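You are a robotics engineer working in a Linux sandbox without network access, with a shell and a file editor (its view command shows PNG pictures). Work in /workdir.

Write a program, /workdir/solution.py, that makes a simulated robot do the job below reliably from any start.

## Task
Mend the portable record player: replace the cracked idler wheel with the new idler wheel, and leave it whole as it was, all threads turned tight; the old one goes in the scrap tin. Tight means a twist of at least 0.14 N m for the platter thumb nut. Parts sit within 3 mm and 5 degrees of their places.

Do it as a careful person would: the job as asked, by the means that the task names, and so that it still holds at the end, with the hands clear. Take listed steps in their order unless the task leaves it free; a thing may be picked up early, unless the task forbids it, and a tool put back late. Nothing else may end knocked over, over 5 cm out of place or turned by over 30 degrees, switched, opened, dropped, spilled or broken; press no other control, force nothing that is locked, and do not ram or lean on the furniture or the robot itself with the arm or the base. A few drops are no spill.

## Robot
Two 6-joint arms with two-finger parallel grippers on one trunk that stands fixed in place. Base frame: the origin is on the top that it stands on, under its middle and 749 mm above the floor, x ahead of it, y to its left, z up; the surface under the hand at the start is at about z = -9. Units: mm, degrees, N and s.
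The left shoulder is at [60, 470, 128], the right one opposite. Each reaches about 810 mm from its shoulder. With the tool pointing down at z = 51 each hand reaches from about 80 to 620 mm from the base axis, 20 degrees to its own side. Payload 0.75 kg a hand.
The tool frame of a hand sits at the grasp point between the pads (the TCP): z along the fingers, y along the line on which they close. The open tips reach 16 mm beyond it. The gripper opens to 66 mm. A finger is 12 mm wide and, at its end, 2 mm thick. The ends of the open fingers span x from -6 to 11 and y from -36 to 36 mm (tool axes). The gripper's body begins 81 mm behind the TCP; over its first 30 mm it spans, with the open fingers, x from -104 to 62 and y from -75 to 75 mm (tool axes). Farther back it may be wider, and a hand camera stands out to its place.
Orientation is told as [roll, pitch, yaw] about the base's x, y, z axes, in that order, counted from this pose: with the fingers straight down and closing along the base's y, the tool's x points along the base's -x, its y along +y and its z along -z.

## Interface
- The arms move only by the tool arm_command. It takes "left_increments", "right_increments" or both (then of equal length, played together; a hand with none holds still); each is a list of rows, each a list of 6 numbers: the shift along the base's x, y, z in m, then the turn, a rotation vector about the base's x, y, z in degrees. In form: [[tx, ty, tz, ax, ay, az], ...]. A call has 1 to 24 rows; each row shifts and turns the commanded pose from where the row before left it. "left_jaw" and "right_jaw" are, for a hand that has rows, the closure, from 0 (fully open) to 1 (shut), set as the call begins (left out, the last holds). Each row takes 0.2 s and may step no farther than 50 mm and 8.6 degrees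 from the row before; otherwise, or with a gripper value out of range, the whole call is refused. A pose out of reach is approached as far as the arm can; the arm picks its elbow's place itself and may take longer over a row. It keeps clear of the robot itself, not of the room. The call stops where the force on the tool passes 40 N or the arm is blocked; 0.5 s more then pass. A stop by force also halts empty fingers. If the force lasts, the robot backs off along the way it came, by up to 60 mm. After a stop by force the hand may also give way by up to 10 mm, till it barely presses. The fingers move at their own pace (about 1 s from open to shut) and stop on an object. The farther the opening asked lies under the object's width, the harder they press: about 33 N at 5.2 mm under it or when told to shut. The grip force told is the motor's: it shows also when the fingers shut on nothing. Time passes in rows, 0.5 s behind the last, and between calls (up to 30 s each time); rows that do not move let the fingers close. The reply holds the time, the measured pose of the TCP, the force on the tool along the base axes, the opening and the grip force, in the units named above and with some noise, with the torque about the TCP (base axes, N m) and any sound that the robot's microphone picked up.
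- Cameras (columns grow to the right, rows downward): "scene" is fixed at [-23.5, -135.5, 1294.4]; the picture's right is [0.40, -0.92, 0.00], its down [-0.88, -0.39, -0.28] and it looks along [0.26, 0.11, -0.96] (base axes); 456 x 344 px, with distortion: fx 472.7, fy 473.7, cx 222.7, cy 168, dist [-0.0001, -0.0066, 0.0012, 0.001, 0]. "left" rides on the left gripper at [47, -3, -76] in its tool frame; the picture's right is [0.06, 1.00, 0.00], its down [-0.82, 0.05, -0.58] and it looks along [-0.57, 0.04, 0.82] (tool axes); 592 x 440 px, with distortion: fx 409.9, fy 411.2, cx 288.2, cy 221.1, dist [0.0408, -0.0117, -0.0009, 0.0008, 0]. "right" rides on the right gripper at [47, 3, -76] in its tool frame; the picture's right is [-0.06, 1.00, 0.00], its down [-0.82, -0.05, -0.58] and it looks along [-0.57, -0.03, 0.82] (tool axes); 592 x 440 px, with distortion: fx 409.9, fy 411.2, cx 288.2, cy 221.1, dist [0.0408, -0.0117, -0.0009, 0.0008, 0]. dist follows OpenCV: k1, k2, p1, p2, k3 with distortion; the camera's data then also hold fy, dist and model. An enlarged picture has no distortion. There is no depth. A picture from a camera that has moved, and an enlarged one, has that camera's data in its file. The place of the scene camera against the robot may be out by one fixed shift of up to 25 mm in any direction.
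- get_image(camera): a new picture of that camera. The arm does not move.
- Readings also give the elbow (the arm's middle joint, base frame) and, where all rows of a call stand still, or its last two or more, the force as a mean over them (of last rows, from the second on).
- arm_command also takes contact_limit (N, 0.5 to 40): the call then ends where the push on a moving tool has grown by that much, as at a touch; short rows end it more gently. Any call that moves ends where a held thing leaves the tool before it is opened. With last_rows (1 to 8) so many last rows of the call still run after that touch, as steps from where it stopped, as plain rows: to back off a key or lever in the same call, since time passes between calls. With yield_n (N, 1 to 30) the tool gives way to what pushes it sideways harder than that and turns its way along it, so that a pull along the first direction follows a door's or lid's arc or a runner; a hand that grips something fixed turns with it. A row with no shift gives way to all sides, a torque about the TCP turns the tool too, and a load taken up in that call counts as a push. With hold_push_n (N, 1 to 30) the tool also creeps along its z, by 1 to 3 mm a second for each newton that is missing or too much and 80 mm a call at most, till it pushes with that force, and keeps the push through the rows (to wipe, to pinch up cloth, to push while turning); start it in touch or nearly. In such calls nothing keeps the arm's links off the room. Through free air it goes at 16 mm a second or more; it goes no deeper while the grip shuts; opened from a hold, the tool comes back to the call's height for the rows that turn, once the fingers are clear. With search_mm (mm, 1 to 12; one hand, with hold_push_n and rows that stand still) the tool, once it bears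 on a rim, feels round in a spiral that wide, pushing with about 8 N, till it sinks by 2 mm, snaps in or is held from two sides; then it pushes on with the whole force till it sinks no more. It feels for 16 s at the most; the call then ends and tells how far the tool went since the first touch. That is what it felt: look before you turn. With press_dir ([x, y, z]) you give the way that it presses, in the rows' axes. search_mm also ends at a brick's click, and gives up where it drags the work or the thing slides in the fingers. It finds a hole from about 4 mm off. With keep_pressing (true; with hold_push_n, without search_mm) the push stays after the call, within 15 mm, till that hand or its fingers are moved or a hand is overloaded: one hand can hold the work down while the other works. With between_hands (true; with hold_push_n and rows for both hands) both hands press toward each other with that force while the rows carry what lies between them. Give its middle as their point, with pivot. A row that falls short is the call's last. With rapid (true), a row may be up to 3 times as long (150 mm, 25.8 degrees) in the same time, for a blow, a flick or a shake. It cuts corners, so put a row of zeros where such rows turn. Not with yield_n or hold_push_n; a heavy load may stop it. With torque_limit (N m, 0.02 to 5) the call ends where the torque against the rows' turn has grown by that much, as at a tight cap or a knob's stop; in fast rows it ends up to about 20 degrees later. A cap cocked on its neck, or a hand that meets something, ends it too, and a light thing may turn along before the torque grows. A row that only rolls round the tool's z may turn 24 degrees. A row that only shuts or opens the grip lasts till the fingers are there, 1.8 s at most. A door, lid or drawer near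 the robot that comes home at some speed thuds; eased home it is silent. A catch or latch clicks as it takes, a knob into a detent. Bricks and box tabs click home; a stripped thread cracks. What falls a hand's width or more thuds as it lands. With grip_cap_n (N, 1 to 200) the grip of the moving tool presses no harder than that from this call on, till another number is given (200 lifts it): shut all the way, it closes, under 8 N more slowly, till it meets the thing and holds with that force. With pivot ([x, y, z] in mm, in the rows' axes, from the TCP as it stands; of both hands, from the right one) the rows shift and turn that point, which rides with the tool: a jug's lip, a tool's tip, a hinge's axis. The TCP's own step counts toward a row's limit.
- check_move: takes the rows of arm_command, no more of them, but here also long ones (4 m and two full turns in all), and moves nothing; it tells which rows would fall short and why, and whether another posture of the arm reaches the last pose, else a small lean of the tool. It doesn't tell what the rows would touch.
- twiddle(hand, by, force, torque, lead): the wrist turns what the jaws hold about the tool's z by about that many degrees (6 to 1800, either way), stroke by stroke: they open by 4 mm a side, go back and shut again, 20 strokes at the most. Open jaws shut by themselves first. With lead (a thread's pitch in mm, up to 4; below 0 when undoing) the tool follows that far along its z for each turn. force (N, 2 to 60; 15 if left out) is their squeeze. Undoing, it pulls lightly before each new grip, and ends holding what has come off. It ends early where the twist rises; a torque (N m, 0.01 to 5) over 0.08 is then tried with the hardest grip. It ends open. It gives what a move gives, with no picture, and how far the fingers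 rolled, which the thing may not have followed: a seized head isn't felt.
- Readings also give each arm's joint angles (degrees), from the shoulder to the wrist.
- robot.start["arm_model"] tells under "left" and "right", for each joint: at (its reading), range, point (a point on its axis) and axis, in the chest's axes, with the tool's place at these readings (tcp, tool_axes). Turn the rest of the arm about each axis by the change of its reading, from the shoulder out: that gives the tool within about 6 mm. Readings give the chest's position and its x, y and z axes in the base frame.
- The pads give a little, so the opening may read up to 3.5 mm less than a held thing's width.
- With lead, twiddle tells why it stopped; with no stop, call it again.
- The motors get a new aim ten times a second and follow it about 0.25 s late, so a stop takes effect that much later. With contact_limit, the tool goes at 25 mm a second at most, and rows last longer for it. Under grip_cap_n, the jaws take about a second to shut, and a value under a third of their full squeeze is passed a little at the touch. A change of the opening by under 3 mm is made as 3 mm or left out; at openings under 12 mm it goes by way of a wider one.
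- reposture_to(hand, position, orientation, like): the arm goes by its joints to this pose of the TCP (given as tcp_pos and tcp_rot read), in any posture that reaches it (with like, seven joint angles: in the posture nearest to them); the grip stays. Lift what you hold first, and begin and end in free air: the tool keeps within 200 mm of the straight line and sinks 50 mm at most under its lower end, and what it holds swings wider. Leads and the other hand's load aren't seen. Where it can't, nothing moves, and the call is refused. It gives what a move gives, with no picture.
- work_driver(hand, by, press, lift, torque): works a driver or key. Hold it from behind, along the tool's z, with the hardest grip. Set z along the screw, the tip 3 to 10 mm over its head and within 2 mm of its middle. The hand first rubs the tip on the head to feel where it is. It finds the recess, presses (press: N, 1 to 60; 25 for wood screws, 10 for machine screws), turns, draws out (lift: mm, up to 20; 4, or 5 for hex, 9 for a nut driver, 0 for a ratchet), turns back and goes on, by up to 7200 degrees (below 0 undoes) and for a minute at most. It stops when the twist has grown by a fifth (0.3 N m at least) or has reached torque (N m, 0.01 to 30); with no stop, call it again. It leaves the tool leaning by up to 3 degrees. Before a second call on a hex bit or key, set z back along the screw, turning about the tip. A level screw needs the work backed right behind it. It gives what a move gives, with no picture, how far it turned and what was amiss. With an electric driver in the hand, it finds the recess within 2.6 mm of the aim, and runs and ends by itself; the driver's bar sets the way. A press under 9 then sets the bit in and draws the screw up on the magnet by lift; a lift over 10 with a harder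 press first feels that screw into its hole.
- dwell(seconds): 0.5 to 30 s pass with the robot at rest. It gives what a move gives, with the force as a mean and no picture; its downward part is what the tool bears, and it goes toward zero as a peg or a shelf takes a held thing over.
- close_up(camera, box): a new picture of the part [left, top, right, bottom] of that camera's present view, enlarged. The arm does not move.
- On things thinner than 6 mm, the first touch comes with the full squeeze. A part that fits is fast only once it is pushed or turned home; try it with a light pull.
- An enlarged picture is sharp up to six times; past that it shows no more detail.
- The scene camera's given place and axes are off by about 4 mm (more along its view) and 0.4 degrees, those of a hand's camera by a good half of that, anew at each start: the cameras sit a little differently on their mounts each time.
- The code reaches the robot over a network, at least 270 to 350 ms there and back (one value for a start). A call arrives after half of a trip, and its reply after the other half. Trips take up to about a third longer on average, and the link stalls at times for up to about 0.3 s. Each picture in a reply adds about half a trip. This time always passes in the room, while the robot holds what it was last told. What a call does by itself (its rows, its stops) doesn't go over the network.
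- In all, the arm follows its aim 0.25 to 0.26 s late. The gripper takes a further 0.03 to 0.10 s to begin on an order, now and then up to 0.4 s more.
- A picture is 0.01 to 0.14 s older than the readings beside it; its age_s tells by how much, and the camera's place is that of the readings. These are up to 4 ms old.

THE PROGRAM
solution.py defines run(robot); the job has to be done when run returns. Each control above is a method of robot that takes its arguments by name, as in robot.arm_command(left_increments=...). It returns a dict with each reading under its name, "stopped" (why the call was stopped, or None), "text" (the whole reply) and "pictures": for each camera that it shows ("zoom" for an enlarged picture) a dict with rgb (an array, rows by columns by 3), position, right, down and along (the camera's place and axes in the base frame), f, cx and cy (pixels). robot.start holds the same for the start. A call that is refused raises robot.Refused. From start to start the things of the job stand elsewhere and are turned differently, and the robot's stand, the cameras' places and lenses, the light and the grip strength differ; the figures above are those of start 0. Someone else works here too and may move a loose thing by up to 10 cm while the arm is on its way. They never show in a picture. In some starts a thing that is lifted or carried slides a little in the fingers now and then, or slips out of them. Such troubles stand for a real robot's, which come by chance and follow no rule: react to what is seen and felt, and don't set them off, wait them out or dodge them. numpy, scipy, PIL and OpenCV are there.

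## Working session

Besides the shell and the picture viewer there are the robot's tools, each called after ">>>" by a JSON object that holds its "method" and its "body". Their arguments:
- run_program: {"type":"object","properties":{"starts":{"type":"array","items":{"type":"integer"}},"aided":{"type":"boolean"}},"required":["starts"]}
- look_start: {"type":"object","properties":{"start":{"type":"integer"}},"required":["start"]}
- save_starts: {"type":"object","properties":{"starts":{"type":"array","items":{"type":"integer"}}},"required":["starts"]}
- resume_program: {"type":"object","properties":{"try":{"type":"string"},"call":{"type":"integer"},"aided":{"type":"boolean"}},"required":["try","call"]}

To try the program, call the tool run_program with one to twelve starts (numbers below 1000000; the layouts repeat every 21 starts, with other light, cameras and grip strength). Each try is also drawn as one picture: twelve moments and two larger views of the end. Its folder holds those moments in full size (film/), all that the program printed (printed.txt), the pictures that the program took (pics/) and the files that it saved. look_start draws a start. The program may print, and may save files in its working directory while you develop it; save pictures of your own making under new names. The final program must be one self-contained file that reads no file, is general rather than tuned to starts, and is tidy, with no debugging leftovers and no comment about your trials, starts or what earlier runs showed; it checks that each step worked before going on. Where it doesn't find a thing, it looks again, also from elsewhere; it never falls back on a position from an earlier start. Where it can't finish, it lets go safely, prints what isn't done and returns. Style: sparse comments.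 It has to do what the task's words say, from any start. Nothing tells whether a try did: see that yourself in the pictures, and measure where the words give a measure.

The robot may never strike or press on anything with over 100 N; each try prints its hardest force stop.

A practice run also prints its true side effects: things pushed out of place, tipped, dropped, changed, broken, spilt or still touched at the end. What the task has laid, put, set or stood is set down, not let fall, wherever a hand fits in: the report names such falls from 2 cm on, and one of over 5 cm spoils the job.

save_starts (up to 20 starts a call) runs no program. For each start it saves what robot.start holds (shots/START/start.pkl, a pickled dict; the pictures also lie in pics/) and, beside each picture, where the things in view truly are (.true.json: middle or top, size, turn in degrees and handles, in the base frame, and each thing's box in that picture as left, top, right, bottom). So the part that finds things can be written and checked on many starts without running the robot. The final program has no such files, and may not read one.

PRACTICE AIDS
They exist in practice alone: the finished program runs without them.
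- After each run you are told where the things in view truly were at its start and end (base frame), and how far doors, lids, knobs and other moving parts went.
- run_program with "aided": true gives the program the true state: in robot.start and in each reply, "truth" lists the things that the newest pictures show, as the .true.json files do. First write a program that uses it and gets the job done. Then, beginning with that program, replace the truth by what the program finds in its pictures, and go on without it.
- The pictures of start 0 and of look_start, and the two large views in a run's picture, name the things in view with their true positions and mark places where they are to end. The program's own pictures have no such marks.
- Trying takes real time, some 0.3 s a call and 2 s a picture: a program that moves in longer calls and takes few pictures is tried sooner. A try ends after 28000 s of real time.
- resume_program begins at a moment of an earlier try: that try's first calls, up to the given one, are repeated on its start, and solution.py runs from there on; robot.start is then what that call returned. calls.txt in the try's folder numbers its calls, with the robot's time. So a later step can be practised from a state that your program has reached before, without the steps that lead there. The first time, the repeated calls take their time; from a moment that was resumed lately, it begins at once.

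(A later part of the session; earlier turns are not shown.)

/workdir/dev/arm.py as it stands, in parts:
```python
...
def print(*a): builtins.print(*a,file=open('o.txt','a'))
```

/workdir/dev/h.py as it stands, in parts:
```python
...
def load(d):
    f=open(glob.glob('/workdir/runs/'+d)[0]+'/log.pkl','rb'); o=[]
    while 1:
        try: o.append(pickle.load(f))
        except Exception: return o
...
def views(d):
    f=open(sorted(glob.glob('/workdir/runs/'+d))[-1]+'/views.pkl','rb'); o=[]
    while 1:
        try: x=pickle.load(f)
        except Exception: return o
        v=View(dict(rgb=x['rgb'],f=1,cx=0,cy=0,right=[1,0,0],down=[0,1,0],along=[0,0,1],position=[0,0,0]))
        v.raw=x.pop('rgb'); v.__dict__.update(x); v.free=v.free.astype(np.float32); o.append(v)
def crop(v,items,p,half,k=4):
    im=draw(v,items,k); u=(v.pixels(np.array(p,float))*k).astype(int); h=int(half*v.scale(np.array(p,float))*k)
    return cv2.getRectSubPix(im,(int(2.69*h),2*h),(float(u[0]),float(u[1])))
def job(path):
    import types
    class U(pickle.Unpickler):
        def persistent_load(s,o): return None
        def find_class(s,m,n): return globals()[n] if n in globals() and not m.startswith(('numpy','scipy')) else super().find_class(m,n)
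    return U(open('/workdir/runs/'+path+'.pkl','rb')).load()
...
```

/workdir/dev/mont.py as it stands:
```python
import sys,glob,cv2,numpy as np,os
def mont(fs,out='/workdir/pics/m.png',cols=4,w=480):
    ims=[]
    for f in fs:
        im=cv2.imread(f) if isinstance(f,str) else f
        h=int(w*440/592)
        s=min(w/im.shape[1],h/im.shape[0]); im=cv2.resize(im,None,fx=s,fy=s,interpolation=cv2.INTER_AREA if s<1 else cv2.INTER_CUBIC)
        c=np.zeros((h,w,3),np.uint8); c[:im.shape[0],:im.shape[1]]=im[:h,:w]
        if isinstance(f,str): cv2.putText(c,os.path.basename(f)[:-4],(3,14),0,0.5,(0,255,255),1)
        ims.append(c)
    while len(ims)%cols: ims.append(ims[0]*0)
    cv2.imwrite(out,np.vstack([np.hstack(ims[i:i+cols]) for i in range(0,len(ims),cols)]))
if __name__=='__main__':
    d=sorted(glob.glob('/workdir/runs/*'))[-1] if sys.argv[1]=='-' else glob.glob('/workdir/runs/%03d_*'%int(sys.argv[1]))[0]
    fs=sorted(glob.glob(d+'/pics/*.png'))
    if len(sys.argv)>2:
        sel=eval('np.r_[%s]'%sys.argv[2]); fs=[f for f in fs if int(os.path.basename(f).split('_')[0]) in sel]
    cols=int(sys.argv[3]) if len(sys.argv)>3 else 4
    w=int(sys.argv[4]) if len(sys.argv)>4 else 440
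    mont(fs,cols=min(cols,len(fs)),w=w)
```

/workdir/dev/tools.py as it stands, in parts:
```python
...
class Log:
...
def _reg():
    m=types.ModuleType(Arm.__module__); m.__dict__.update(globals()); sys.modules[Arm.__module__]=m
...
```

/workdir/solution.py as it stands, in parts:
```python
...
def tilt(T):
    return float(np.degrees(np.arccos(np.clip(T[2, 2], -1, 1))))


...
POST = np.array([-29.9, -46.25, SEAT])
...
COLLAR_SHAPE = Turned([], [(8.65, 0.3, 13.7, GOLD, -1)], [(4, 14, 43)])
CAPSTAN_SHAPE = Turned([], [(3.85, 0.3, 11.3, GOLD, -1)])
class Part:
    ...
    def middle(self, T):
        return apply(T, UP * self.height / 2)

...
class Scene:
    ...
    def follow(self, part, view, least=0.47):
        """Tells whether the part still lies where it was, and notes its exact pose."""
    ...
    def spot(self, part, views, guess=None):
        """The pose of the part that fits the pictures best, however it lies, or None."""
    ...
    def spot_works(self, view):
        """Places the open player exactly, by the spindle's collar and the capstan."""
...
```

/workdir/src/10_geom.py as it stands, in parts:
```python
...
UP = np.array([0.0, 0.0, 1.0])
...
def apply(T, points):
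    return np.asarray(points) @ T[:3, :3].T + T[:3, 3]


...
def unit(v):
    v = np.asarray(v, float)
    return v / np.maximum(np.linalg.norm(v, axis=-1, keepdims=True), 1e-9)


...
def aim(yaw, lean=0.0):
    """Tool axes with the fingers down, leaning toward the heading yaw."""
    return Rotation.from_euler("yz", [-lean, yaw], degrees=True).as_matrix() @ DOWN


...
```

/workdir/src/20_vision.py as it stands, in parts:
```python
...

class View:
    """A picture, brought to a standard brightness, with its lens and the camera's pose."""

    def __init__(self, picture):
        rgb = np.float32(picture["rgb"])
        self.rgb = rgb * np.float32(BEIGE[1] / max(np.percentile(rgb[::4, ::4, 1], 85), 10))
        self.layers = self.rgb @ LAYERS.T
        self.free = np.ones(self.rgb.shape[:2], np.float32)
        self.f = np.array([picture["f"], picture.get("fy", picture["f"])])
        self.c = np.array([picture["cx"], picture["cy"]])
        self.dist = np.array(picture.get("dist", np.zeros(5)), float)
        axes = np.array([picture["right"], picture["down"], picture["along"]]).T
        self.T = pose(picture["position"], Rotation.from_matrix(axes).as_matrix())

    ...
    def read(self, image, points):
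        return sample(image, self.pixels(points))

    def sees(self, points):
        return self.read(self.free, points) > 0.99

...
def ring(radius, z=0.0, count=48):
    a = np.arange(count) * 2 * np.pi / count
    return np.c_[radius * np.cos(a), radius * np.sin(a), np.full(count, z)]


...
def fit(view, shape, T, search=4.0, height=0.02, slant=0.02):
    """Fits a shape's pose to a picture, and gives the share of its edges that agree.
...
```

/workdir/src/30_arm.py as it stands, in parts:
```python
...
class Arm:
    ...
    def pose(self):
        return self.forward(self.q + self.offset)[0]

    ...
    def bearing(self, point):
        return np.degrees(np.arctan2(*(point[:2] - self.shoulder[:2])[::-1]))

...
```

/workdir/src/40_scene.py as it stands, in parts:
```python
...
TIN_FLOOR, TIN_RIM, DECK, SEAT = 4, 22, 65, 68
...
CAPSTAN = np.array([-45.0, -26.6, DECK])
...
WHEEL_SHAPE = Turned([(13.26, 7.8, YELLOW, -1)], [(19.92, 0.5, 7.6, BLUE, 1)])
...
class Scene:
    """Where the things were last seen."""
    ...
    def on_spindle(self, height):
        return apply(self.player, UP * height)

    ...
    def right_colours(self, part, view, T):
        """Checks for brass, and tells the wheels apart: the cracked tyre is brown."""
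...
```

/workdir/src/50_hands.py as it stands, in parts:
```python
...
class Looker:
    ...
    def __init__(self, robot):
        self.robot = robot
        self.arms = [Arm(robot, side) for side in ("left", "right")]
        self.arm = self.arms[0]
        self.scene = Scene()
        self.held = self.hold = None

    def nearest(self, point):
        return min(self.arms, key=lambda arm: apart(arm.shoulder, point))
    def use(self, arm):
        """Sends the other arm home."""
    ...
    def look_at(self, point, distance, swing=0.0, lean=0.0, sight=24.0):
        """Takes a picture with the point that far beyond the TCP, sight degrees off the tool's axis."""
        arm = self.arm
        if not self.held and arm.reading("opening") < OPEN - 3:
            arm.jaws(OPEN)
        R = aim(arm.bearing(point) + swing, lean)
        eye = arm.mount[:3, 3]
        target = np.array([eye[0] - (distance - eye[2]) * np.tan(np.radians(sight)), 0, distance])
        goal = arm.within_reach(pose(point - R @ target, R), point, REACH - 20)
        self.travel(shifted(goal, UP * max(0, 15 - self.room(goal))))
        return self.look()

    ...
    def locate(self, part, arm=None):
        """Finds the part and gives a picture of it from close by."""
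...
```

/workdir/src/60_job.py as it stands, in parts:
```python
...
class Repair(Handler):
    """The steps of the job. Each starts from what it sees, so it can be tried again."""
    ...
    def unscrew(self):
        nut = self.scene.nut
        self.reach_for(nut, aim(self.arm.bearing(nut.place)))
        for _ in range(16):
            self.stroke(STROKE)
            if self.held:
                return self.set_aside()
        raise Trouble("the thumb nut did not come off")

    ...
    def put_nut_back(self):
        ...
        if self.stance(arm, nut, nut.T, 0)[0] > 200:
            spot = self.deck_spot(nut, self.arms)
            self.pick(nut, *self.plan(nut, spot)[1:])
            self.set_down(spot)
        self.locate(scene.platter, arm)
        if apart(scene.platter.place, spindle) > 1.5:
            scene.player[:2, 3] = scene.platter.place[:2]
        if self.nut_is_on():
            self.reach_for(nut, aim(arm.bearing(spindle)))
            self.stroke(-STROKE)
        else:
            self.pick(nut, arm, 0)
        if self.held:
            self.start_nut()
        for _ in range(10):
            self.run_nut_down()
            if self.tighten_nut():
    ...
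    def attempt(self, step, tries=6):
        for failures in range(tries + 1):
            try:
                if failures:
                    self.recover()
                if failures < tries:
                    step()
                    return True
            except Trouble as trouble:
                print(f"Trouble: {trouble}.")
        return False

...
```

```bash
cd /workdir && cat > /tmp/a.py <<'E'
exec(open('/workdir/dev/h.py').read())
import json
sc=Scene()
fs=sorted(glob.glob('/workdir/runs/043_start181/pics/*right.png'),key=lambda f:int(os.path.basename(f).split('_')[0]))
ims=[]
for f in fs[:24]:
    raw=cv2.imread(f)[:,:,::-1]
    v=View(dict(json.load(open(f[:-3]+'json')),rgb=raw))
    p=np.array([297,-245,13.])
    if not v.sees(p): continue
    T,s=fit(v,WHEEL_SHAPE,pose(p),30,10,20)
    if s>.3:
        c=lambda im,r:np.median(v.read(np.float32(im),apply(T,ring(r,7.5))),0)
        print(os.path.basename(f),T[:3,3],round(s,2),'brass',c(v.rgb,9),'raw',c(raw,9),'tyre',c(v.rgb,17),sc.right_colours(sc.new,v,T),unit(v.T[:3,3]-T[:3,3]))
        ims.append(crop(v,[],T[:3,3],40,2))
mont(ims,cols=4,w=390)
E
python3 /tmp/a.py; cat dev/mk.sh; ls runs | tr '\n' ' '; ls runs/*/views.pkl | wc -l; nproc
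```

```text
048_right.png [ 309.38 -241.38   10.62] 1.0 brass [245.56 245.5  153.49] raw [253.98 253.92 158.75] tyre [58.97 54.29 51.27] False [-0.22 -0.11  0.97]
056_right.png [ 304.97 -237.58   12.71] 1.0 brass [231.97 231.84 143.22] raw [254.51 254.36 157.13] tyre [57.09 51.69 49.5 ] False [-0.25 -0.29  0.92]
092_right.png [ 308.96 -241.23   10.48] 1.0 brass [244.73 243.87 156.82] raw [254.52 253.63 163.09] tyre [59.57 54.02 51.12] False [-0.22 -0.12  0.97]
099_right.png [ 304.67 -237.76   13.2 ] 1.0 brass [215.33 215.36 142.93] raw [254.71 254.74 169.06] tyre [58.48 52.92 50.58] False [-0.25 -0.29  0.92]
cd /workdir; (cat src/[0-8]*.py dev/tools.py; for x in "$@"; do cat dev/$x.py; done) > solution.py; python3 -m py_compile solution.py; rm -rf __pycache__
002_start1 003_start13 004_start0 005_start0 006_start10 006_start3 007_start0 008_start0 009_start0 010_start0 011_start0 012_start0 013_start0 014_start0 015_start0 016_start0 017_start0 019_start1 019_start19 019_start2 019_start4 019_start8 019_start9 020_start0 020_start9 021_start1 021_start10 021_start11 021_start16 021_start18 021_start19 021_start2 021_start3 021_start4 021_start6 021_start7 021_start8 022_start1 023_start106 023_start107 023_start108 023_start110 023_start112 023_start113 023_start115 023_start116 023_start117 023_start121 023_start123 023_start124 024_start105 024_start106 024_start109 024_start111 024_start114 024_start118 024_start119 024_start120 024_start121 024_start122 024_start124 024_start126 025_start118 026_start127 026_start128 026_start129 026_start130 026_start131 026_start132 026_start133 026_start134 026_start135 026_start136 026_start137 026_start138 027_start131 027_start134 027_start135 027_start136 027_start137 027_start139 028_start131 028_start134 029_start128 029_start131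 029_start135 029_start136 029_start137 029_start139 030_start128 030_start131 030_start135 030_start136 030_start137 030_start139 031_start128 032_start128 033_start126 033_start128 033_start130 033_start133 033_start135 033_start136 033_start138 033_start139 034_start140 034_start141 034_start142 034_start143 034_start144 034_start145 034_start147 034_start148 034_start149 034_start150 035_start151 035_start152 035_start153 035_start154 035_start155 035_start156 035_start157 035_start158 035_start159 035_start160 035_start20 036_start158 037_start156 038_start160 039_start156 040_start158 041_start156 041_start160 042_start161 042_start162 042_start163 042_start164 042_start165 042_start166 042_start167 042_start168 042_start169 042_start170 042_start171 043_start172 043_start173 043_start174 043_start175 043_start176 043_start177 043_start178 043_start179 043_start180 043_start181 102
2
```

View /workdir/pics/m.png

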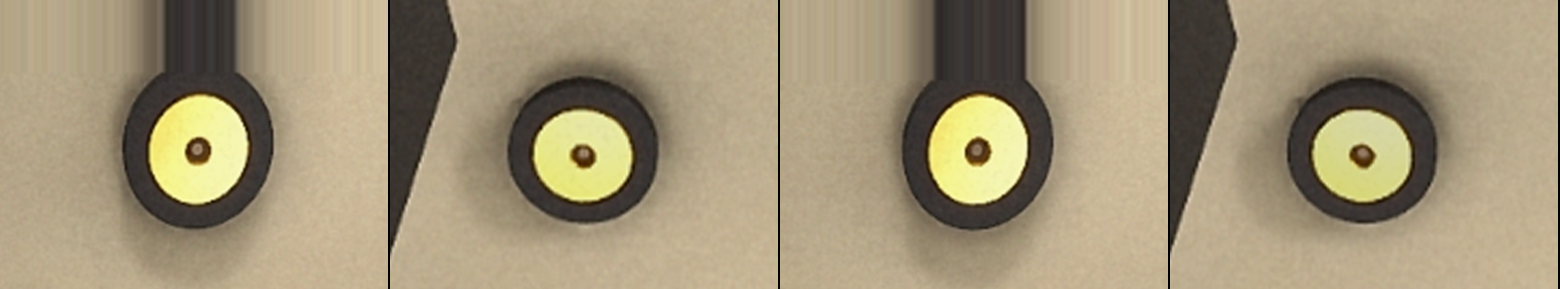

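```bash
cd /workdir && cp solution.py bak/solution_043.py && cat > dev/gl1.py <<'E'
import glob,cv2,numpy as np,pickle,os
from multiprocessing import Pool
def one(f):
    im=cv2.imread(f)
    if im is None: return []
    m=np.uint8(cv2.blur(im[...,2],(3,3))>=248)
    n,lab,st,cen=cv2.connectedComponentsWithStats(m)
    return [(f,st[i].tolist(),np.median(im[lab==i],0)[::-1].tolist(),np.percentile(im[lab==i][:,0],90),np.percentile(im[::4,::4,1],85)) for i in range(1,n) if st[i,4]>150]
if __name__=='__main__':
    last={}
    for d in sorted(glob.glob('/workdir/runs/*')):
        k=d.split('start')[1]
        if len(glob.glob(d+'/pics/*.png'))>len(glob.glob(last.get(k,'/none')+'/pics/*.png')): last[k]=d
    fs=[f for d in last.values() for f in glob.glob(d+'/pics/*.png') if 'scene' not in f and 'zoom' not in f]
    print(len(last),len(fs))
    R=sum(Pool(2).map(one,fs,50),[])
    pickle.dump(R,open('/tmp/gl.pkl','wb')); print(len(R),len({r[0] for r in R}),len({r[0].split('/')[3] for r in R}))
E
time python3 dev/gl1.py; cat > dev/gl2.py <<'E'
exec(open('/workdir/dev/h.py').read())
R=pickle.load(open('/tmp/gl.pkl','rb'))
best={}
for r in R:
    k=(r[0].split('/')[3],int(r[2][2]//40))
    if r[2][2]>95 and (k not in best or r[1][4]>best[k][1][4]): best[k]=r
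L=sorted(best.values(),key=lambda r:r[2][2]); print(len(L))
L=[L[i] for i in np.unique(np.linspace(0,len(L)-1,56).astype(int))]
ims=[]
for f,(x,y,w,h,a),c,b,g in L:
    im=cv2.imread(f); s=int(max(w,h*1.35)*1.5+30)
    im=cv2.resize(cv2.getRectSubPix(im,(s,int(s*.743)),(x+w/2,y+h/2)),(200,148))
    cv2.putText(im,f.split('start')[1].split('/')[0]+' '+os.path.basename(f)[:5],(2,12),0,.45,(255,0,0),1); cv2.putText(im,'%d %d %d /%d'%(*c,g),(2,142),0,.5,(0,0,255),2); ims.append(im)
mont(ims,cols=8,w=200)
E
python3 dev/gl2.py
```

```text
91 7163
4829 1451 80
217
real	0m39.183s
user	1m4.967s
sys	0m3.383s
```

View /workdir/pics/m.png

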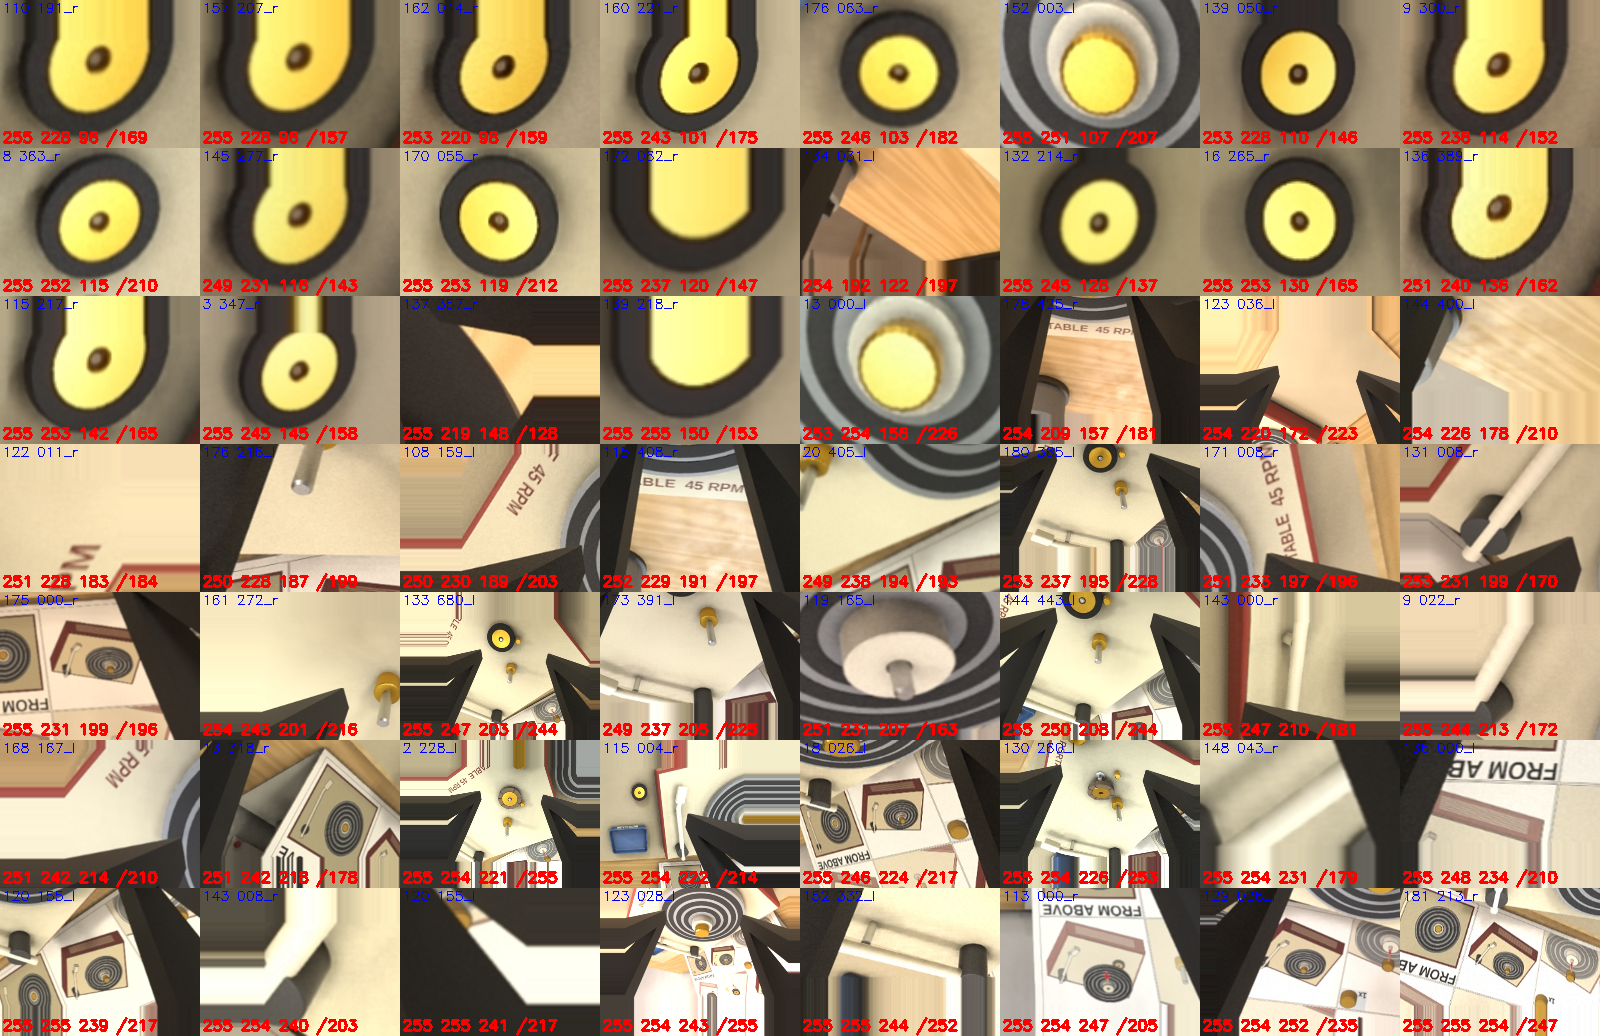

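```bash
cd /workdir && grep -n -i -E "stop|left the" runs/043_start179/calls.txt | cut -c1-220 | head; sed -n 1,5p runs/043_start179/calls.txt | cut -c1-250; ls runs/043_start179/pics | grep png | sort -n | tr '\n' ' '; cat > /tmp/a.py <<'E'
exec(open('/workdir/dev/h.py').read())
mont(['/workdir/runs/042_start166/pics/%s.png'%k for k in '184_left 187_left 197_left 202_left 336_right 341_left 344_left 347_left 349_left 351_left 354_left 367_left 371_left 404_left'.split()],cols=5,w=320)
E
python3 /tmp/a.py; sed -n 340,375p runs/042_start166/calls.txt | cut -c1-200
```

```text
1 0.9 s reposture_to
2 2.0 s reposture_to
3 2.3 s get_image
4 6.3 s arm_command
5 7.3 s reposture_to
000_left.png 000_right.png 000_scene.png 003_left.png 008_right.png 011_right.png 013_right.png 016_right.png 018_right.png 023_left.png 026_left.png 028_left.png 031_left.png 033_left.png 036_left.png 038_left.png 043_right.png 046_right.png 048_right.png 051_right.png 053_right.png 056_right.png 058_right.png 061_right.png 063_right.png 068_left.png 072_left.png 166_left.png 179_left.png 182_left.png 185_left.png 196_left.png 208_left.png 210_left.png 213_left.png 216_left.png 219_left.png 229_left.png 233_left.png 246_left.png 248_left.png 252_right.png 255_right.png 260_left.png 270_left.png 275_left.png 292_right.png 302_right.png 307_right.png 309_right.png 332_right.png 334_right.png 338_right.png 342_right.png 350_right.png 356_right.png 376_right.png 378_right.png 380_right.png 386_left.png 388_left.png 390_left.png 393_left.png 403_left.png 408_left.png 444_left.png 446_left.png 448_left.png 451_left.png 464_left.png 469_left.png 587_left.png 340 578.0 s arm_command
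341 579.0 s arm_command
342 580.1 s arm_command
343 581.1 s arm_command
344 582.1 s arm_command
345 583.1 s arm_command
346 584.1 s arm_command
347 585.1 s arm_command
348 586.1 s arm_command
349 587.2 s arm_command
350 588.2 s arm_command
351 589.2 s arm_command
352 590.2 s arm_command
353 591.2 s arm_command
354 592.2 s arm_command
355 593.3 s arm_command
356 595.5 s arm_command
357 597.3 s arm_command
358 599.6 s arm_command
359 601.2 s arm_command
360 601.6 s get_image
361 605.7 s arm_command
362 606.8 s reposture_to
363 610.1 s arm_command
364 610.4 s get_image
365 612.3 s arm_command
366 612.6 s get_image
367 614.6 s arm_command
368 616.7 s arm_command
369 617.0 s get_image
370 618.6 s arm_command
371 619.8 s arm_command
372 621.0 s arm_command
373 622.2 s arm_command
374 623.5 s arm_command
375 624.7 s arm_command
```

View /workdir/pics/m.png

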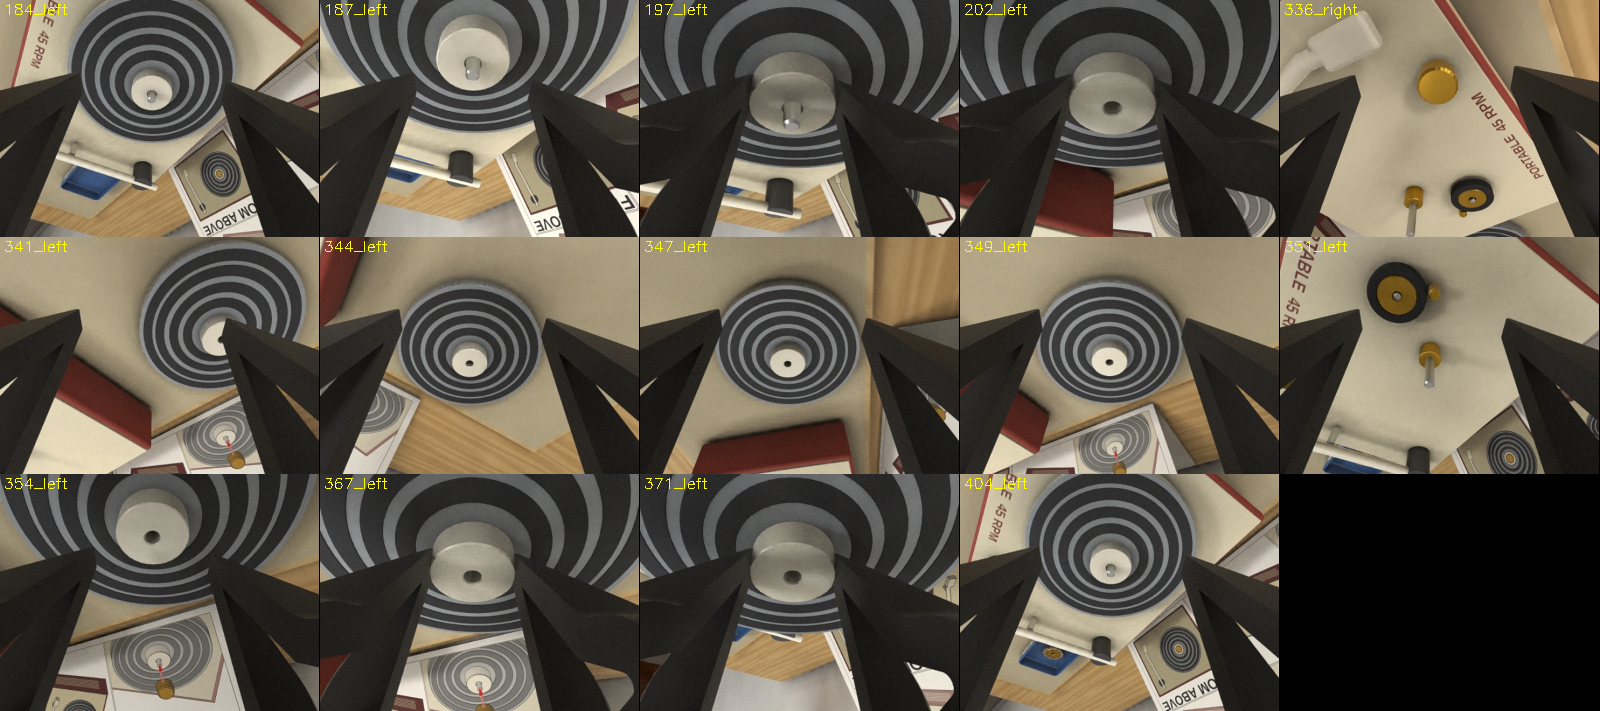

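```bash
cd /workdir && cat > /tmp/a.py <<'E'
exec(open('/workdir/dev/h.py').read())
mont(['/workdir/runs/042_start166/pics/%s.png'%k for k in '324_left 326_left 330_left 341_left'.split()]+['/workdir/runs/043_start179/pics/%s_left.png'%k for k in '185 196 208 210 213 216 219 229 233 246 390'.split()],cols=5,w=320)
E
python3 /tmp/a.py; cat dev/tools.py; cat dev/x9.py | head -60
```

```text
# ---- dev tools
import pickle, builtins, time, traceback
np.set_printoptions(precision=2,suppress=True,linewidth=220)
def dbg(*a): builtins.print(*a,file=open('o.txt','a'))
class Log:
    def __init__(s,robot): s.n=0; s.said=set(); s.r=robot; s.start=robot.start; s.Refused=robot.Refused; s.truth={t['name']:t for t in robot.start.get('truth',[])}
    def __getattr__(s,n):
        def f(**k):
            r=getattr(s.r,n)(**k); s.n+=1
            for p in r.get('pictures',{}).values(): s.rgb=np.asarray(p['rgb'])
            s.truth.update({t['name']:t for t in r.get('truth',[])})
            x=' / '.join(l for l in r['text'].split('\n') if not l.startswith(('left_','right_','chest','t:','left joints','right joints')))[:400]
            key=''.join(c for c in x if c.isalpha())
            if r.get('stopped') or key not in s.said or 'sound' in x: s.said.add(key); dbg('  !!',s.n,x)
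            return r
        return f
def show(s,tag,G=None):
    e='' if G is None else 'err %s %s'%((s.tcp-G[:3,3]).round(1),np.degrees(turn_of(s.pose[:3,:3]@G[:3,:3].T)).round(1))
    dbg(s.robot.n,s.side[0],tag,s.reply['t'],s.tcp.round(1),e,'qe',np.degrees(s.command-s.q),s.reading('ft_force'),s.reading('ft_torque')[2],s.reading('opening'),s.reading('grip_force'))
def _wrap():
    mv,sd,lk=Arm.move,Arm.send,Arm.look
    def move(s,G,*a,**k):
        s._G=G
        try: return mv(s,G,*a,**k)
        finally: s._G=None
    def send(s,c,**k):
        
        try: sd(s,c,**k)
        finally:
            pickle.dump((s.robot.n,s.side,s.q,s.command,s.reading('ft_force'),s.load,s.reading('grip_force'),len(c),s.reading('ft_torque')),open('q.pkl','ab'))
            show(s,'%d'%len(c),getattr(s,'_G',None))
    def look(s,*a,**k):
        v=lk(s,*a,**k); v.tool=s.pose; v.side=s.side; v.n=s.robot.n; v.opening=s.reading('opening'); v.truth=dict(s.robot.truth)
        d=dict(v.__dict__); d['rgb']=s.robot.rgb; d.pop('layers'); d['free']=d['free'].astype(np.uint8); d['q']=s.q
        pickle.dump(d,open('views.pkl','ab')); dbg(s.robot.n,'look',s.side); return v
    Arm.move,Arm.send,Arm.look=move,send,look
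_wrap()
import sys,types
def _reg():
    m=types.ModuleType(Arm.__module__); m.__dict__.update(globals()); sys.modules[Arm.__module__]=m
def keep(name,job):
    _reg()
    class P(pickle.Pickler):
        def persistent_id(s,o): return 'robot' if o is job.robot else None
    P(open(name+'.pkl','wb')).dump(job); dbg('KEEP',name,job.robot.n)
def back(robot,path):
    _reg()
    class U(pickle.Unpickler):
        def persistent_load(s,o): return robot
    return U(open('/workdir/runs/'+path+'.pkl','rb')).load()
_fit=fit
def fit(view,shape,T,*a,**k):
    U,s=_fit(view,shape,T,*a,**k); n=[k for k,v in globals().items() if v is shape]
    dbg('     fit',n[0][:-6] if n else 'tips',U[:3,3].round(1),'d',(U-T)[:3,3].round(1),'tilt %.1f share %.2f'%(tilt(U),s)); return U,s
def run(robot):
    robot=Log(robot); w=back(robot,'030_start128/k3'); L,R=w.arms
    for a in w.arms: a.note(robot.start); a.anchor()
    R.rise(150)
    L.move(pose([300,130,260],aim(-90,50)))
    for yaw,lean in ((90,0),(0,0),(180,0),(90,-35)):
        R.move(pose([300,-60,190],aim(yaw,lean))); v=L.look()
        pickle.dump((v,R.pose,R.reading('opening')),open('f%d_%d.pkl'%(yaw,lean),'wb'))
```

View /workdir/pics/m.png

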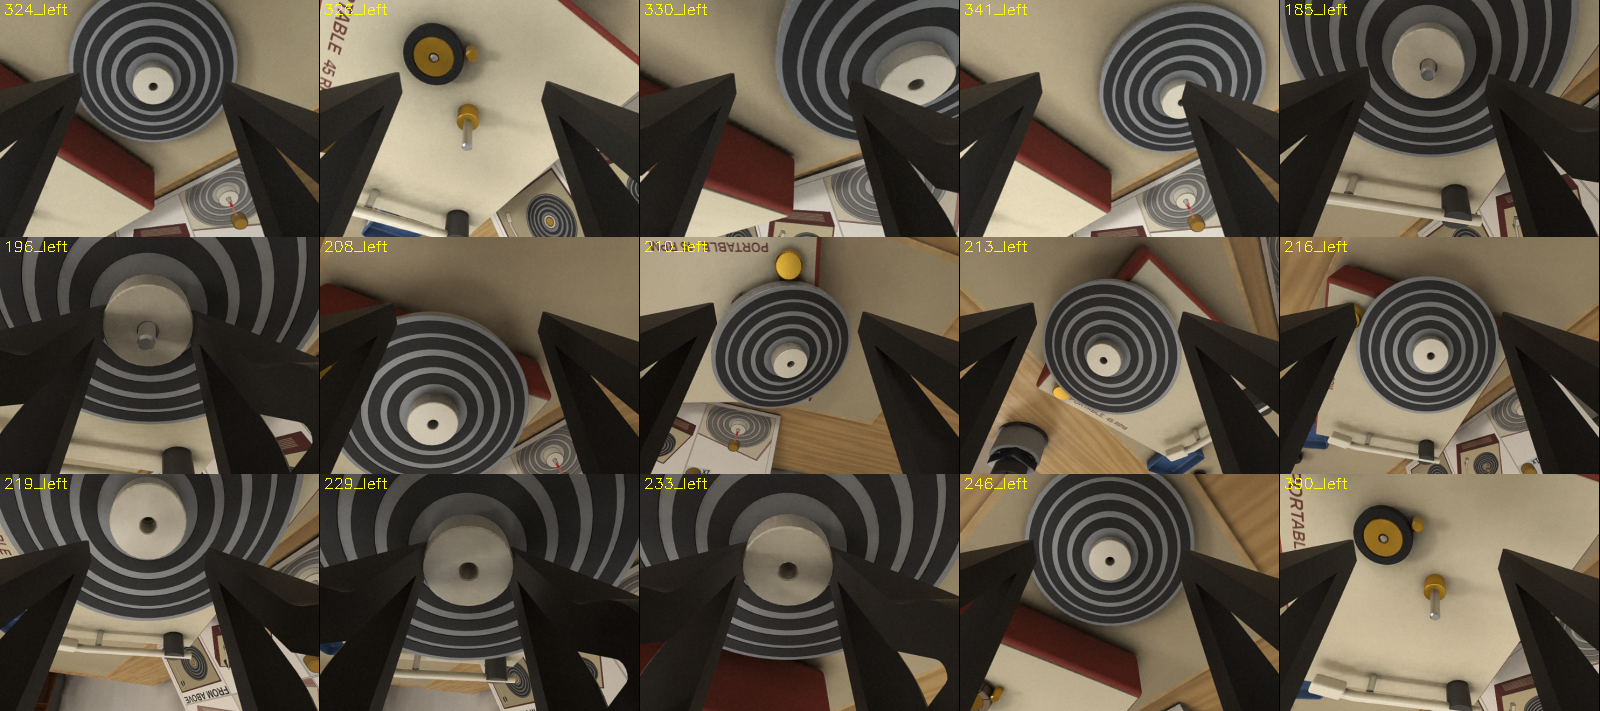

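```bash
cd /workdir && cat > /tmp/ed.py <<'E'
import glob
def rep(a,b):
    hits=[f for f in glob.glob('/workdir/src/*.py') if a in open(f).read()]
    assert len(hits)==1,(a,hits); s=open(hits[0]).read(); assert s.count(a)==1,a
    open(hits[0],'w').write(s.replace(a,b))
rep('''        rgb = np.float32(picture["rgb"])
''','''        rgb = without_glare(np.float32(picture["rgb"]))
''')
rep('''class View:
''','''def without_glare(rgb):
    """Glaring brass is clipped in red and green. Clipping its blue too gives it back its hue."""
    _, green, blue = cv2.split(cv2.medianBlur(np.ascontiguousarray(rgb), 3))
    glaring = (green > 225) & (green - blue > 62)
    return np.where(glaring[..., None], np.minimum(rgb, np.float32([255, 255, 100])), rgb)


class View:
''')
rep('''        self.held = self.hold = None
''','''        self.held = self.hold = None
        self.swing = 0.0
''')
rep("R = aim(arm.bearing(point) + swing, lean)","R = aim(arm.bearing(point) + self.swing + swing, lean)")
rep("aim(self.arm.bearing(nut.place)))","aim(self.arm.bearing(nut.place) + self.swing))")
rep("aim(arm.bearing(spindle)))","aim(arm.bearing(spindle) + self.swing))")
rep('''        for failures in range(tries + 1):
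''','''        """Tries the step till it works. Later tries look from other sides."""
        for failures in range(tries + 1):
            self.swing = 35.0 * (-1) ** failures if failures > 1 else 0.0
''')
E
python3 /tmp/ed.py; cat > dev/gl3.py <<'E'
def run(robot):
    robot=Log(robot); w=Repair(robot); sc=w.scene; out=[]
    def glare(tag,part,place):
        place=np.array(place); arm=w.arms[1]; w.use(arm)
        for dist,head,sight in ((190,42,19),(70,42,19),(70,20,19),(70,65,19),(70,42,12),(70,42,27),(25,42,19)):
            v=w.look_at(place+UP*8,dist,head-arm.bearing(place),sight=sight)
            out.append((tag,robot.n,copy.deepcopy(sc)))
        _reg(); pickle.dump(out,open('glare.pkl','wb'))
    for step in (w.survey,w.find_bench,w.find_spares): print(w.attempt(step),robot.n)
    glare('new',sc.new,sc.new.place)
    w.locate(sc.nut,w.arms[1]); glare('nut',sc.nut,sc.nut.place)
    print(w.attempt(w.take_nut_off))
    w.locate(sc.nut,w.arms[1]); glare('nut',sc.nut,sc.nut.place)
    for step in (w.take_platter_off,w.find_old_wheel): print(w.attempt(step),robot.n)
    w.locate(sc.old,w.arms[1]); glare('old',sc.old,sc.old.place)
    glare('works',None,apply(sc.player,CAPSTAN)); glare('works',None,sc.on_spindle(DECK+5))
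    w.attempt(w.withdraw)
E
sh dev/mk.sh gl3
```

```text
(no output)
```

>>> {"method": "run_program", "body": {"starts": [181], "aided": true}}

```text
start 181: the program ran to its end; ended at 451 s after 277 calls; force stops 0; side effects: none; picture: runs/044_start181/film.png
truly, at the start (base frame, mm): portable record player middle [359.0, 21.0, 59.0], turned -75.0 degrees; new idler wheel middle [297.0, -245.0, 17.0], turned -94.0 degrees; turntable platter middle [358.0, 57.0, 88.0], turned -75.0 degrees; platter thumb nut middle [358.0, 57.0, 111.0], turned -75.0 degrees; phono scrap top [430.0, -291.0, 9.0], turned -93.0 degrees; scrap tin middle [430.0, -291.0, 16.0], turned -93.0 degrees; record player project board middle [369.0, -8.0, 7.0], turned -93.0 degrees; record player leaflet middle [651.0, 24.0, 129.0], turned -92.0 degrees
truly, at the end (base frame, mm): portable record player middle [359.0, 21.0, 59.0], turned -75.0 degrees; new idler wheel middle [297.0, -245.0, 17.0], turned -94.0 degrees; turntable platter middle [324.0, 267.0, 20.0], turned -59.0 degrees; platter thumb nut middle [251.0, 105.0, 77.0], turned -9.0 degrees; cracked idler wheel middle [306.0, 75.0, 77.0], turned -75.0 degrees; phono scrap top [430.0, -291.0, 9.0], turned -93.0 degrees; scrap tin middle [430.0, -291.0, 16.0], turned -93.0 degrees
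True 27
True 31
True 48
True
True 224
True 227
```

```bash
cd /workdir && cat src/*.py > solution.py; cat > dev/gl4.py <<'E'
exec(open('/workdir/dev/h.py').read())
V={v.n:v for v in views('044_start181')}; ims=[]
for tag,n,sc in job('044_start181/glare'):
    v=V[n]
    if tag=='works':
        P=sc.player.copy(); ok=sc.spot_works(v); txt='%s %s'%(ok,(apply(sc.player,POST)-apply(P,POST)).round(1)[:2]); items=[(COLLAR_SHAPE,pose(sc.on_spindle(DECK))),(CAPSTAN_SHAPE,pose(apply(sc.player,CAPSTAN)))]; p=apply(P,CAPSTAN*[.5,.5,1]+UP*6); half=38
    else:
        part=getattr(sc,tag); T0=part.T.copy(); S=sc.spot(part,[v]); ok=sc.follow(part,v,part.sure); sh=fit(v,part.shape,part.T,1,.3,.3)[1]
        raw=np.median(v.read(np.float32(v.raw),apply(part.T,ring(9,part.height))),0)
        txt='%s %.2f %s spot %s raw %s'%(ok,sh,(part.place-T0[:3,3]).round(1),None if S is None else ((S-T0)[:3,3].round(1),round(tilt(S))),raw.round()); items=[(part.shape,part.T)]; p=part.middle(T0); half=part.radius*1.3
    print(tag,n,unit(v.T[:3,3]-p).round(2),txt)
    im=cv2.resize(crop(v,items,p,half,3),(228,170)); cv2.putText(im,'%s %d %s'%(tag,n,ok),(2,14),0,.5,(0,0,255),2); ims.append(im)
mont(ims,cols=7,w=228)
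E
python3 dev/gl4.py
```

```text
new 50 [-0.23 -0.21  0.95] True 1.00 [-0.  -0.2 -0.1] spot (array([ 0.1, -0.2, -0.4]), 1) raw [254. 254. 148.]
new 52 [-0.24 -0.2   0.95] True 0.97 [-0.1  0.2 -0.3] spot (array([-0.1,  0.1, -0.3]), 1) raw [211. 166.  56.]
new 54 [-0.31 -0.1   0.95] True 0.95 [ 0.   0.2 -0.2] spot (array([ 0.1,  0.2, -0.3]), 1) raw [237. 186.  62.]
new 56 [-0.13 -0.29  0.95] True 0.99 [-0.2  0.2 -0.4] spot (array([-0.2,  0.1, -0.3]), 1) raw [253. 205.  71.]
new 58 [-0.16 -0.13  0.98] True 0.96 [-0.3 -0.1 -0.4] spot (array([-0.2, -0.2, -0.5]), 2) raw [184. 144.  47.]
new 60 [-0.33 -0.29  0.9 ] True 0.96 [0.  0.1 0. ] spot (array([ 0.1,  0.1, -0.1]), 1) raw [222. 171.  57.]
new 62 [-0.23 -0.2   0.95] True 0.92 [-0.4  0.1  0. ] spot (array([-0.3,  0.2, -0.2]), 2) raw [129.  96.  28.]
nut 67 [-0.36 -0.43  0.83] True 0.95 [ 0.  -0.1 -0. ] spot (array([-0.1, -0.2,  0.3]), 0) raw [182. 140.  43.]
nut 69 [-0.37 -0.44  0.82] True 0.90 [-0.2  0.1  0. ] spot (array([-0.3, -0.1,  0.3]), 0) raw [174. 131.  40.]
nut 71 [-0.44 -0.33  0.83] True 0.97 [-0.2  0.3  0. ] spot (array([-0.3,  0.2,  0.3]), 0) raw [198. 151.  47.]
nut 73 [-0.26 -0.52  0.82] True 0.83 [-0. -0.  0.] spot (array([-0. ,  0. , -0.2]), 0) raw [180. 136.  41.]
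nut 75 [-0.32 -0.43  0.84] True 0.90 [-0.3 -0.1  0. ] spot (array([-0.5, -0.5,  0.5]), 0) raw [187. 141.  43.]
nut 77 [-0.43 -0.45  0.78] True 0.95 [-0.2  0.1  0. ] spot (array([-0.6, -0.4,  0.9]), 0) raw [192. 145.  45.]
nut 79 [-0.41 -0.49  0.77] True 0.97 [-0.4  0.4  0.1] spot (array([-0.7, -0. ,  0.8]), 0) raw [165. 123.  38.]
nut 181 [-0.31 -0.42  0.85] True 0.92 [ 0.3  0.1 -0. ] spot (array([-0.9, -1. ,  2.1]), 3) raw [184. 140.  44.]
nut 183 [-0.32 -0.43  0.84] True 0.88 [-0.3 -0.  -0. ] spot (array([-0.8, -0.7,  1.2]), 1) raw [167. 125.  38.]
nut 185 [-0.38 -0.33  0.87] True 0.93 [-0.1  0.3  0. ] spot (array([-0.8, -0.4,  1.5]), 2) raw [175. 131.  40.]
nut 187 [-0.21 -0.51  0.83] True 0.90 [-0.1  0.  -0. ] spot (array([-0.4, -0.6,  1. ]), 0) raw [184. 138.  43.]
nut 189 [-0.26 -0.42  0.87] True 0.91 [-0.1 -0.   0. ] spot (array([-0.6, -0.9,  1.5]), 2) raw [183. 137.  42.]
nut 191 [-0.39 -0.44  0.81] True 0.92 [-0.3  0.3 -0. ] spot (array([-1.2, -0.6,  1.6]), 2) raw [177. 133.  40.]
nut 193 [-0.29 -0.4   0.87] True 0.88 [-0.2 -0.1  0.1] spot (array([-0.6, -0.7,  1.3]), 2) raw [160. 119.  36.]
old 233 [-0.33 -0.39  0.86] True 0.91 [ 0.5  0.3 -0.3] spot (array([ 0.5,  0.2, -0.3]), 1) raw [175. 134.  42.]
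old 235 [-0.33 -0.39  0.86] True 0.90 [-0.3 -0.   0.1] spot (array([-0.3, -0. , -0.1]), 1) raw [186. 141.  44.]
old 237 [-0.38 -0.3   0.87] True 0.90 [-0.2 -0.1  0.2] spot (array([-0.1, -0.2,  0.1]), 1) raw [200. 152.  49.]
old 239 [-0.22 -0.48  0.85] True 0.91 [-0. -0.  0.] spot (array([ 0.1,  0.1, -0.2]), 1) raw [167. 125.  38.]
old 241 [-0.27 -0.38  0.89] True 0.90 [-0.2  0.   0.2] spot (array([-0.1,  0. ,  0.2]), 1) raw [174. 131.  40.]
old 243 [-0.39 -0.41  0.82] True 0.88 [-0.1  0.1  0.3] spot (array([-0.1,  0.1,  0.2]), 0) raw [173. 131.  40.]
old 245 [-0.27 -0.33  0.91] True 0.96 [ 0.  -0.1 -0. ] spot (array([ 0.1, -0.1, -0.2]), 1) raw [172. 128.  39.]
works 247 [-0.41 -0.36  0.84] True [0.4 0.8]
works 249 [-0.47 -0.33  0.82] True [0.1 1.2]
works 251 [-0.52 -0.23  0.82] True [0.1 1.3]
works 253 [-0.38 -0.42  0.83] True [0.  1.5]
works 255 [-0.42 -0.32  0.85] True [0.3 1.2]
works 257 [-0.52 -0.35  0.78] False [0. 0.]
works 259 [-0.41 -0.25  0.88] True [0.2 1.2]
works 261 [-0.27 -0.44  0.85] True [0.3 0.9]
works 263 [-0.23 -0.51  0.83] True [-0.   1.1]
works 265 [-0.3  -0.41  0.86] True [-0.2  0.9]
works 267 [-0.14 -0.57  0.81] True [-0.4  0.8]
works 269 [-0.18 -0.49  0.85] True [0.  0.9]
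works 271 [-0.29 -0.51  0.81] False [0. 0.]
works 273 [-0.2  -0.55  0.81] True [-0.4  1.2]
```

View /workdir/pics/m.png

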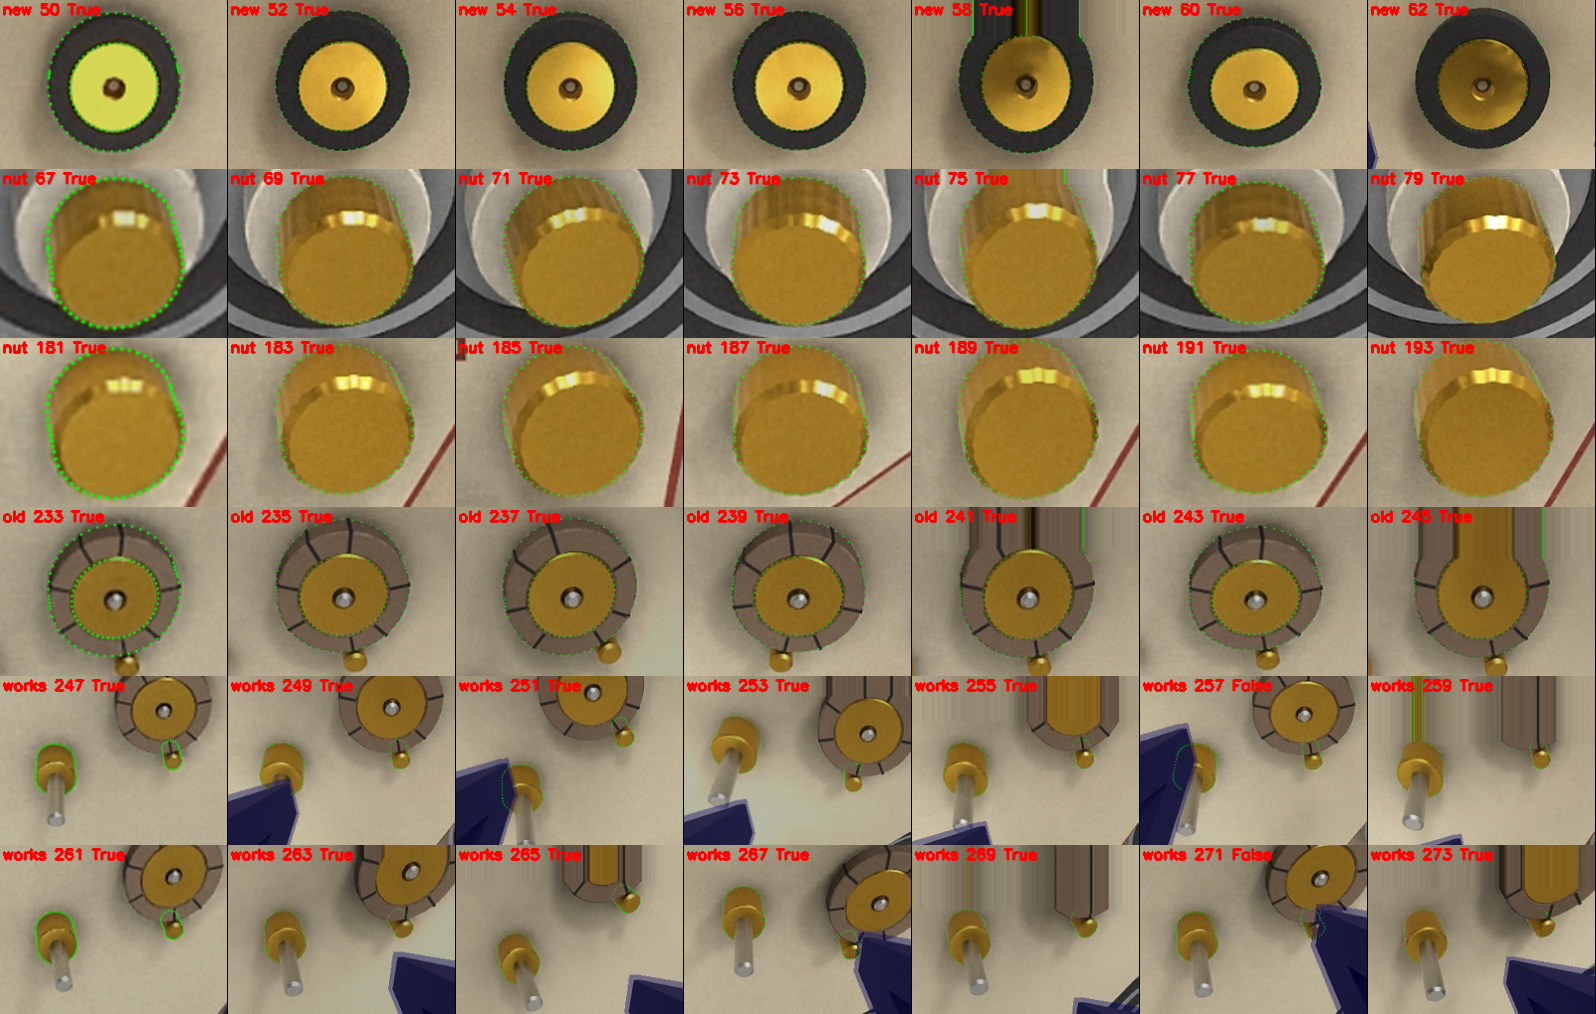

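```bash
cd /workdir && cat > dev/gl5.py <<'E'
exec(open('/workdir/dev/h.py').read())
import json
R=pickle.load(open('/tmp/gl.pkl','rb')); L=[]
for f in sorted({r[0] for r in R}):
    raw=np.float32(cv2.imread(f)[:,:,::-1]); out=without_glare(raw); m=np.uint8((raw-out)[...,2]>25)
    if m.sum()>20: L.append((np.median(raw[...,2][m>0]),m.sum(),f))
print(len(L)); L.sort(reverse=True)
ims=[]; seen={}
for b,a,f in L:
    k=f.split('/')[3]; seen[k]=seen.get(k,0)+1
    if seen[k]>2 or len(ims)>=35: continue
    raw=np.float32(cv2.imread(f)[:,:,::-1]); out=without_glare(raw); m=(raw-out)[...,2]>25
    out[m]=[255,0,255]; im=cv2.resize(np.uint8(out[:,:,::-1]),(228,170),interpolation=cv2.INTER_AREA)
    cv2.putText(im,'%s %s b%d n%d'%(k.split('start')[1],os.path.basename(f)[:5],b,a),(2,14),0,.45,(0,0,255),1); ims.append(im)
mont(ims,cols=7,w=228)
E
python3 dev/gl5.py
```

```text
327
```

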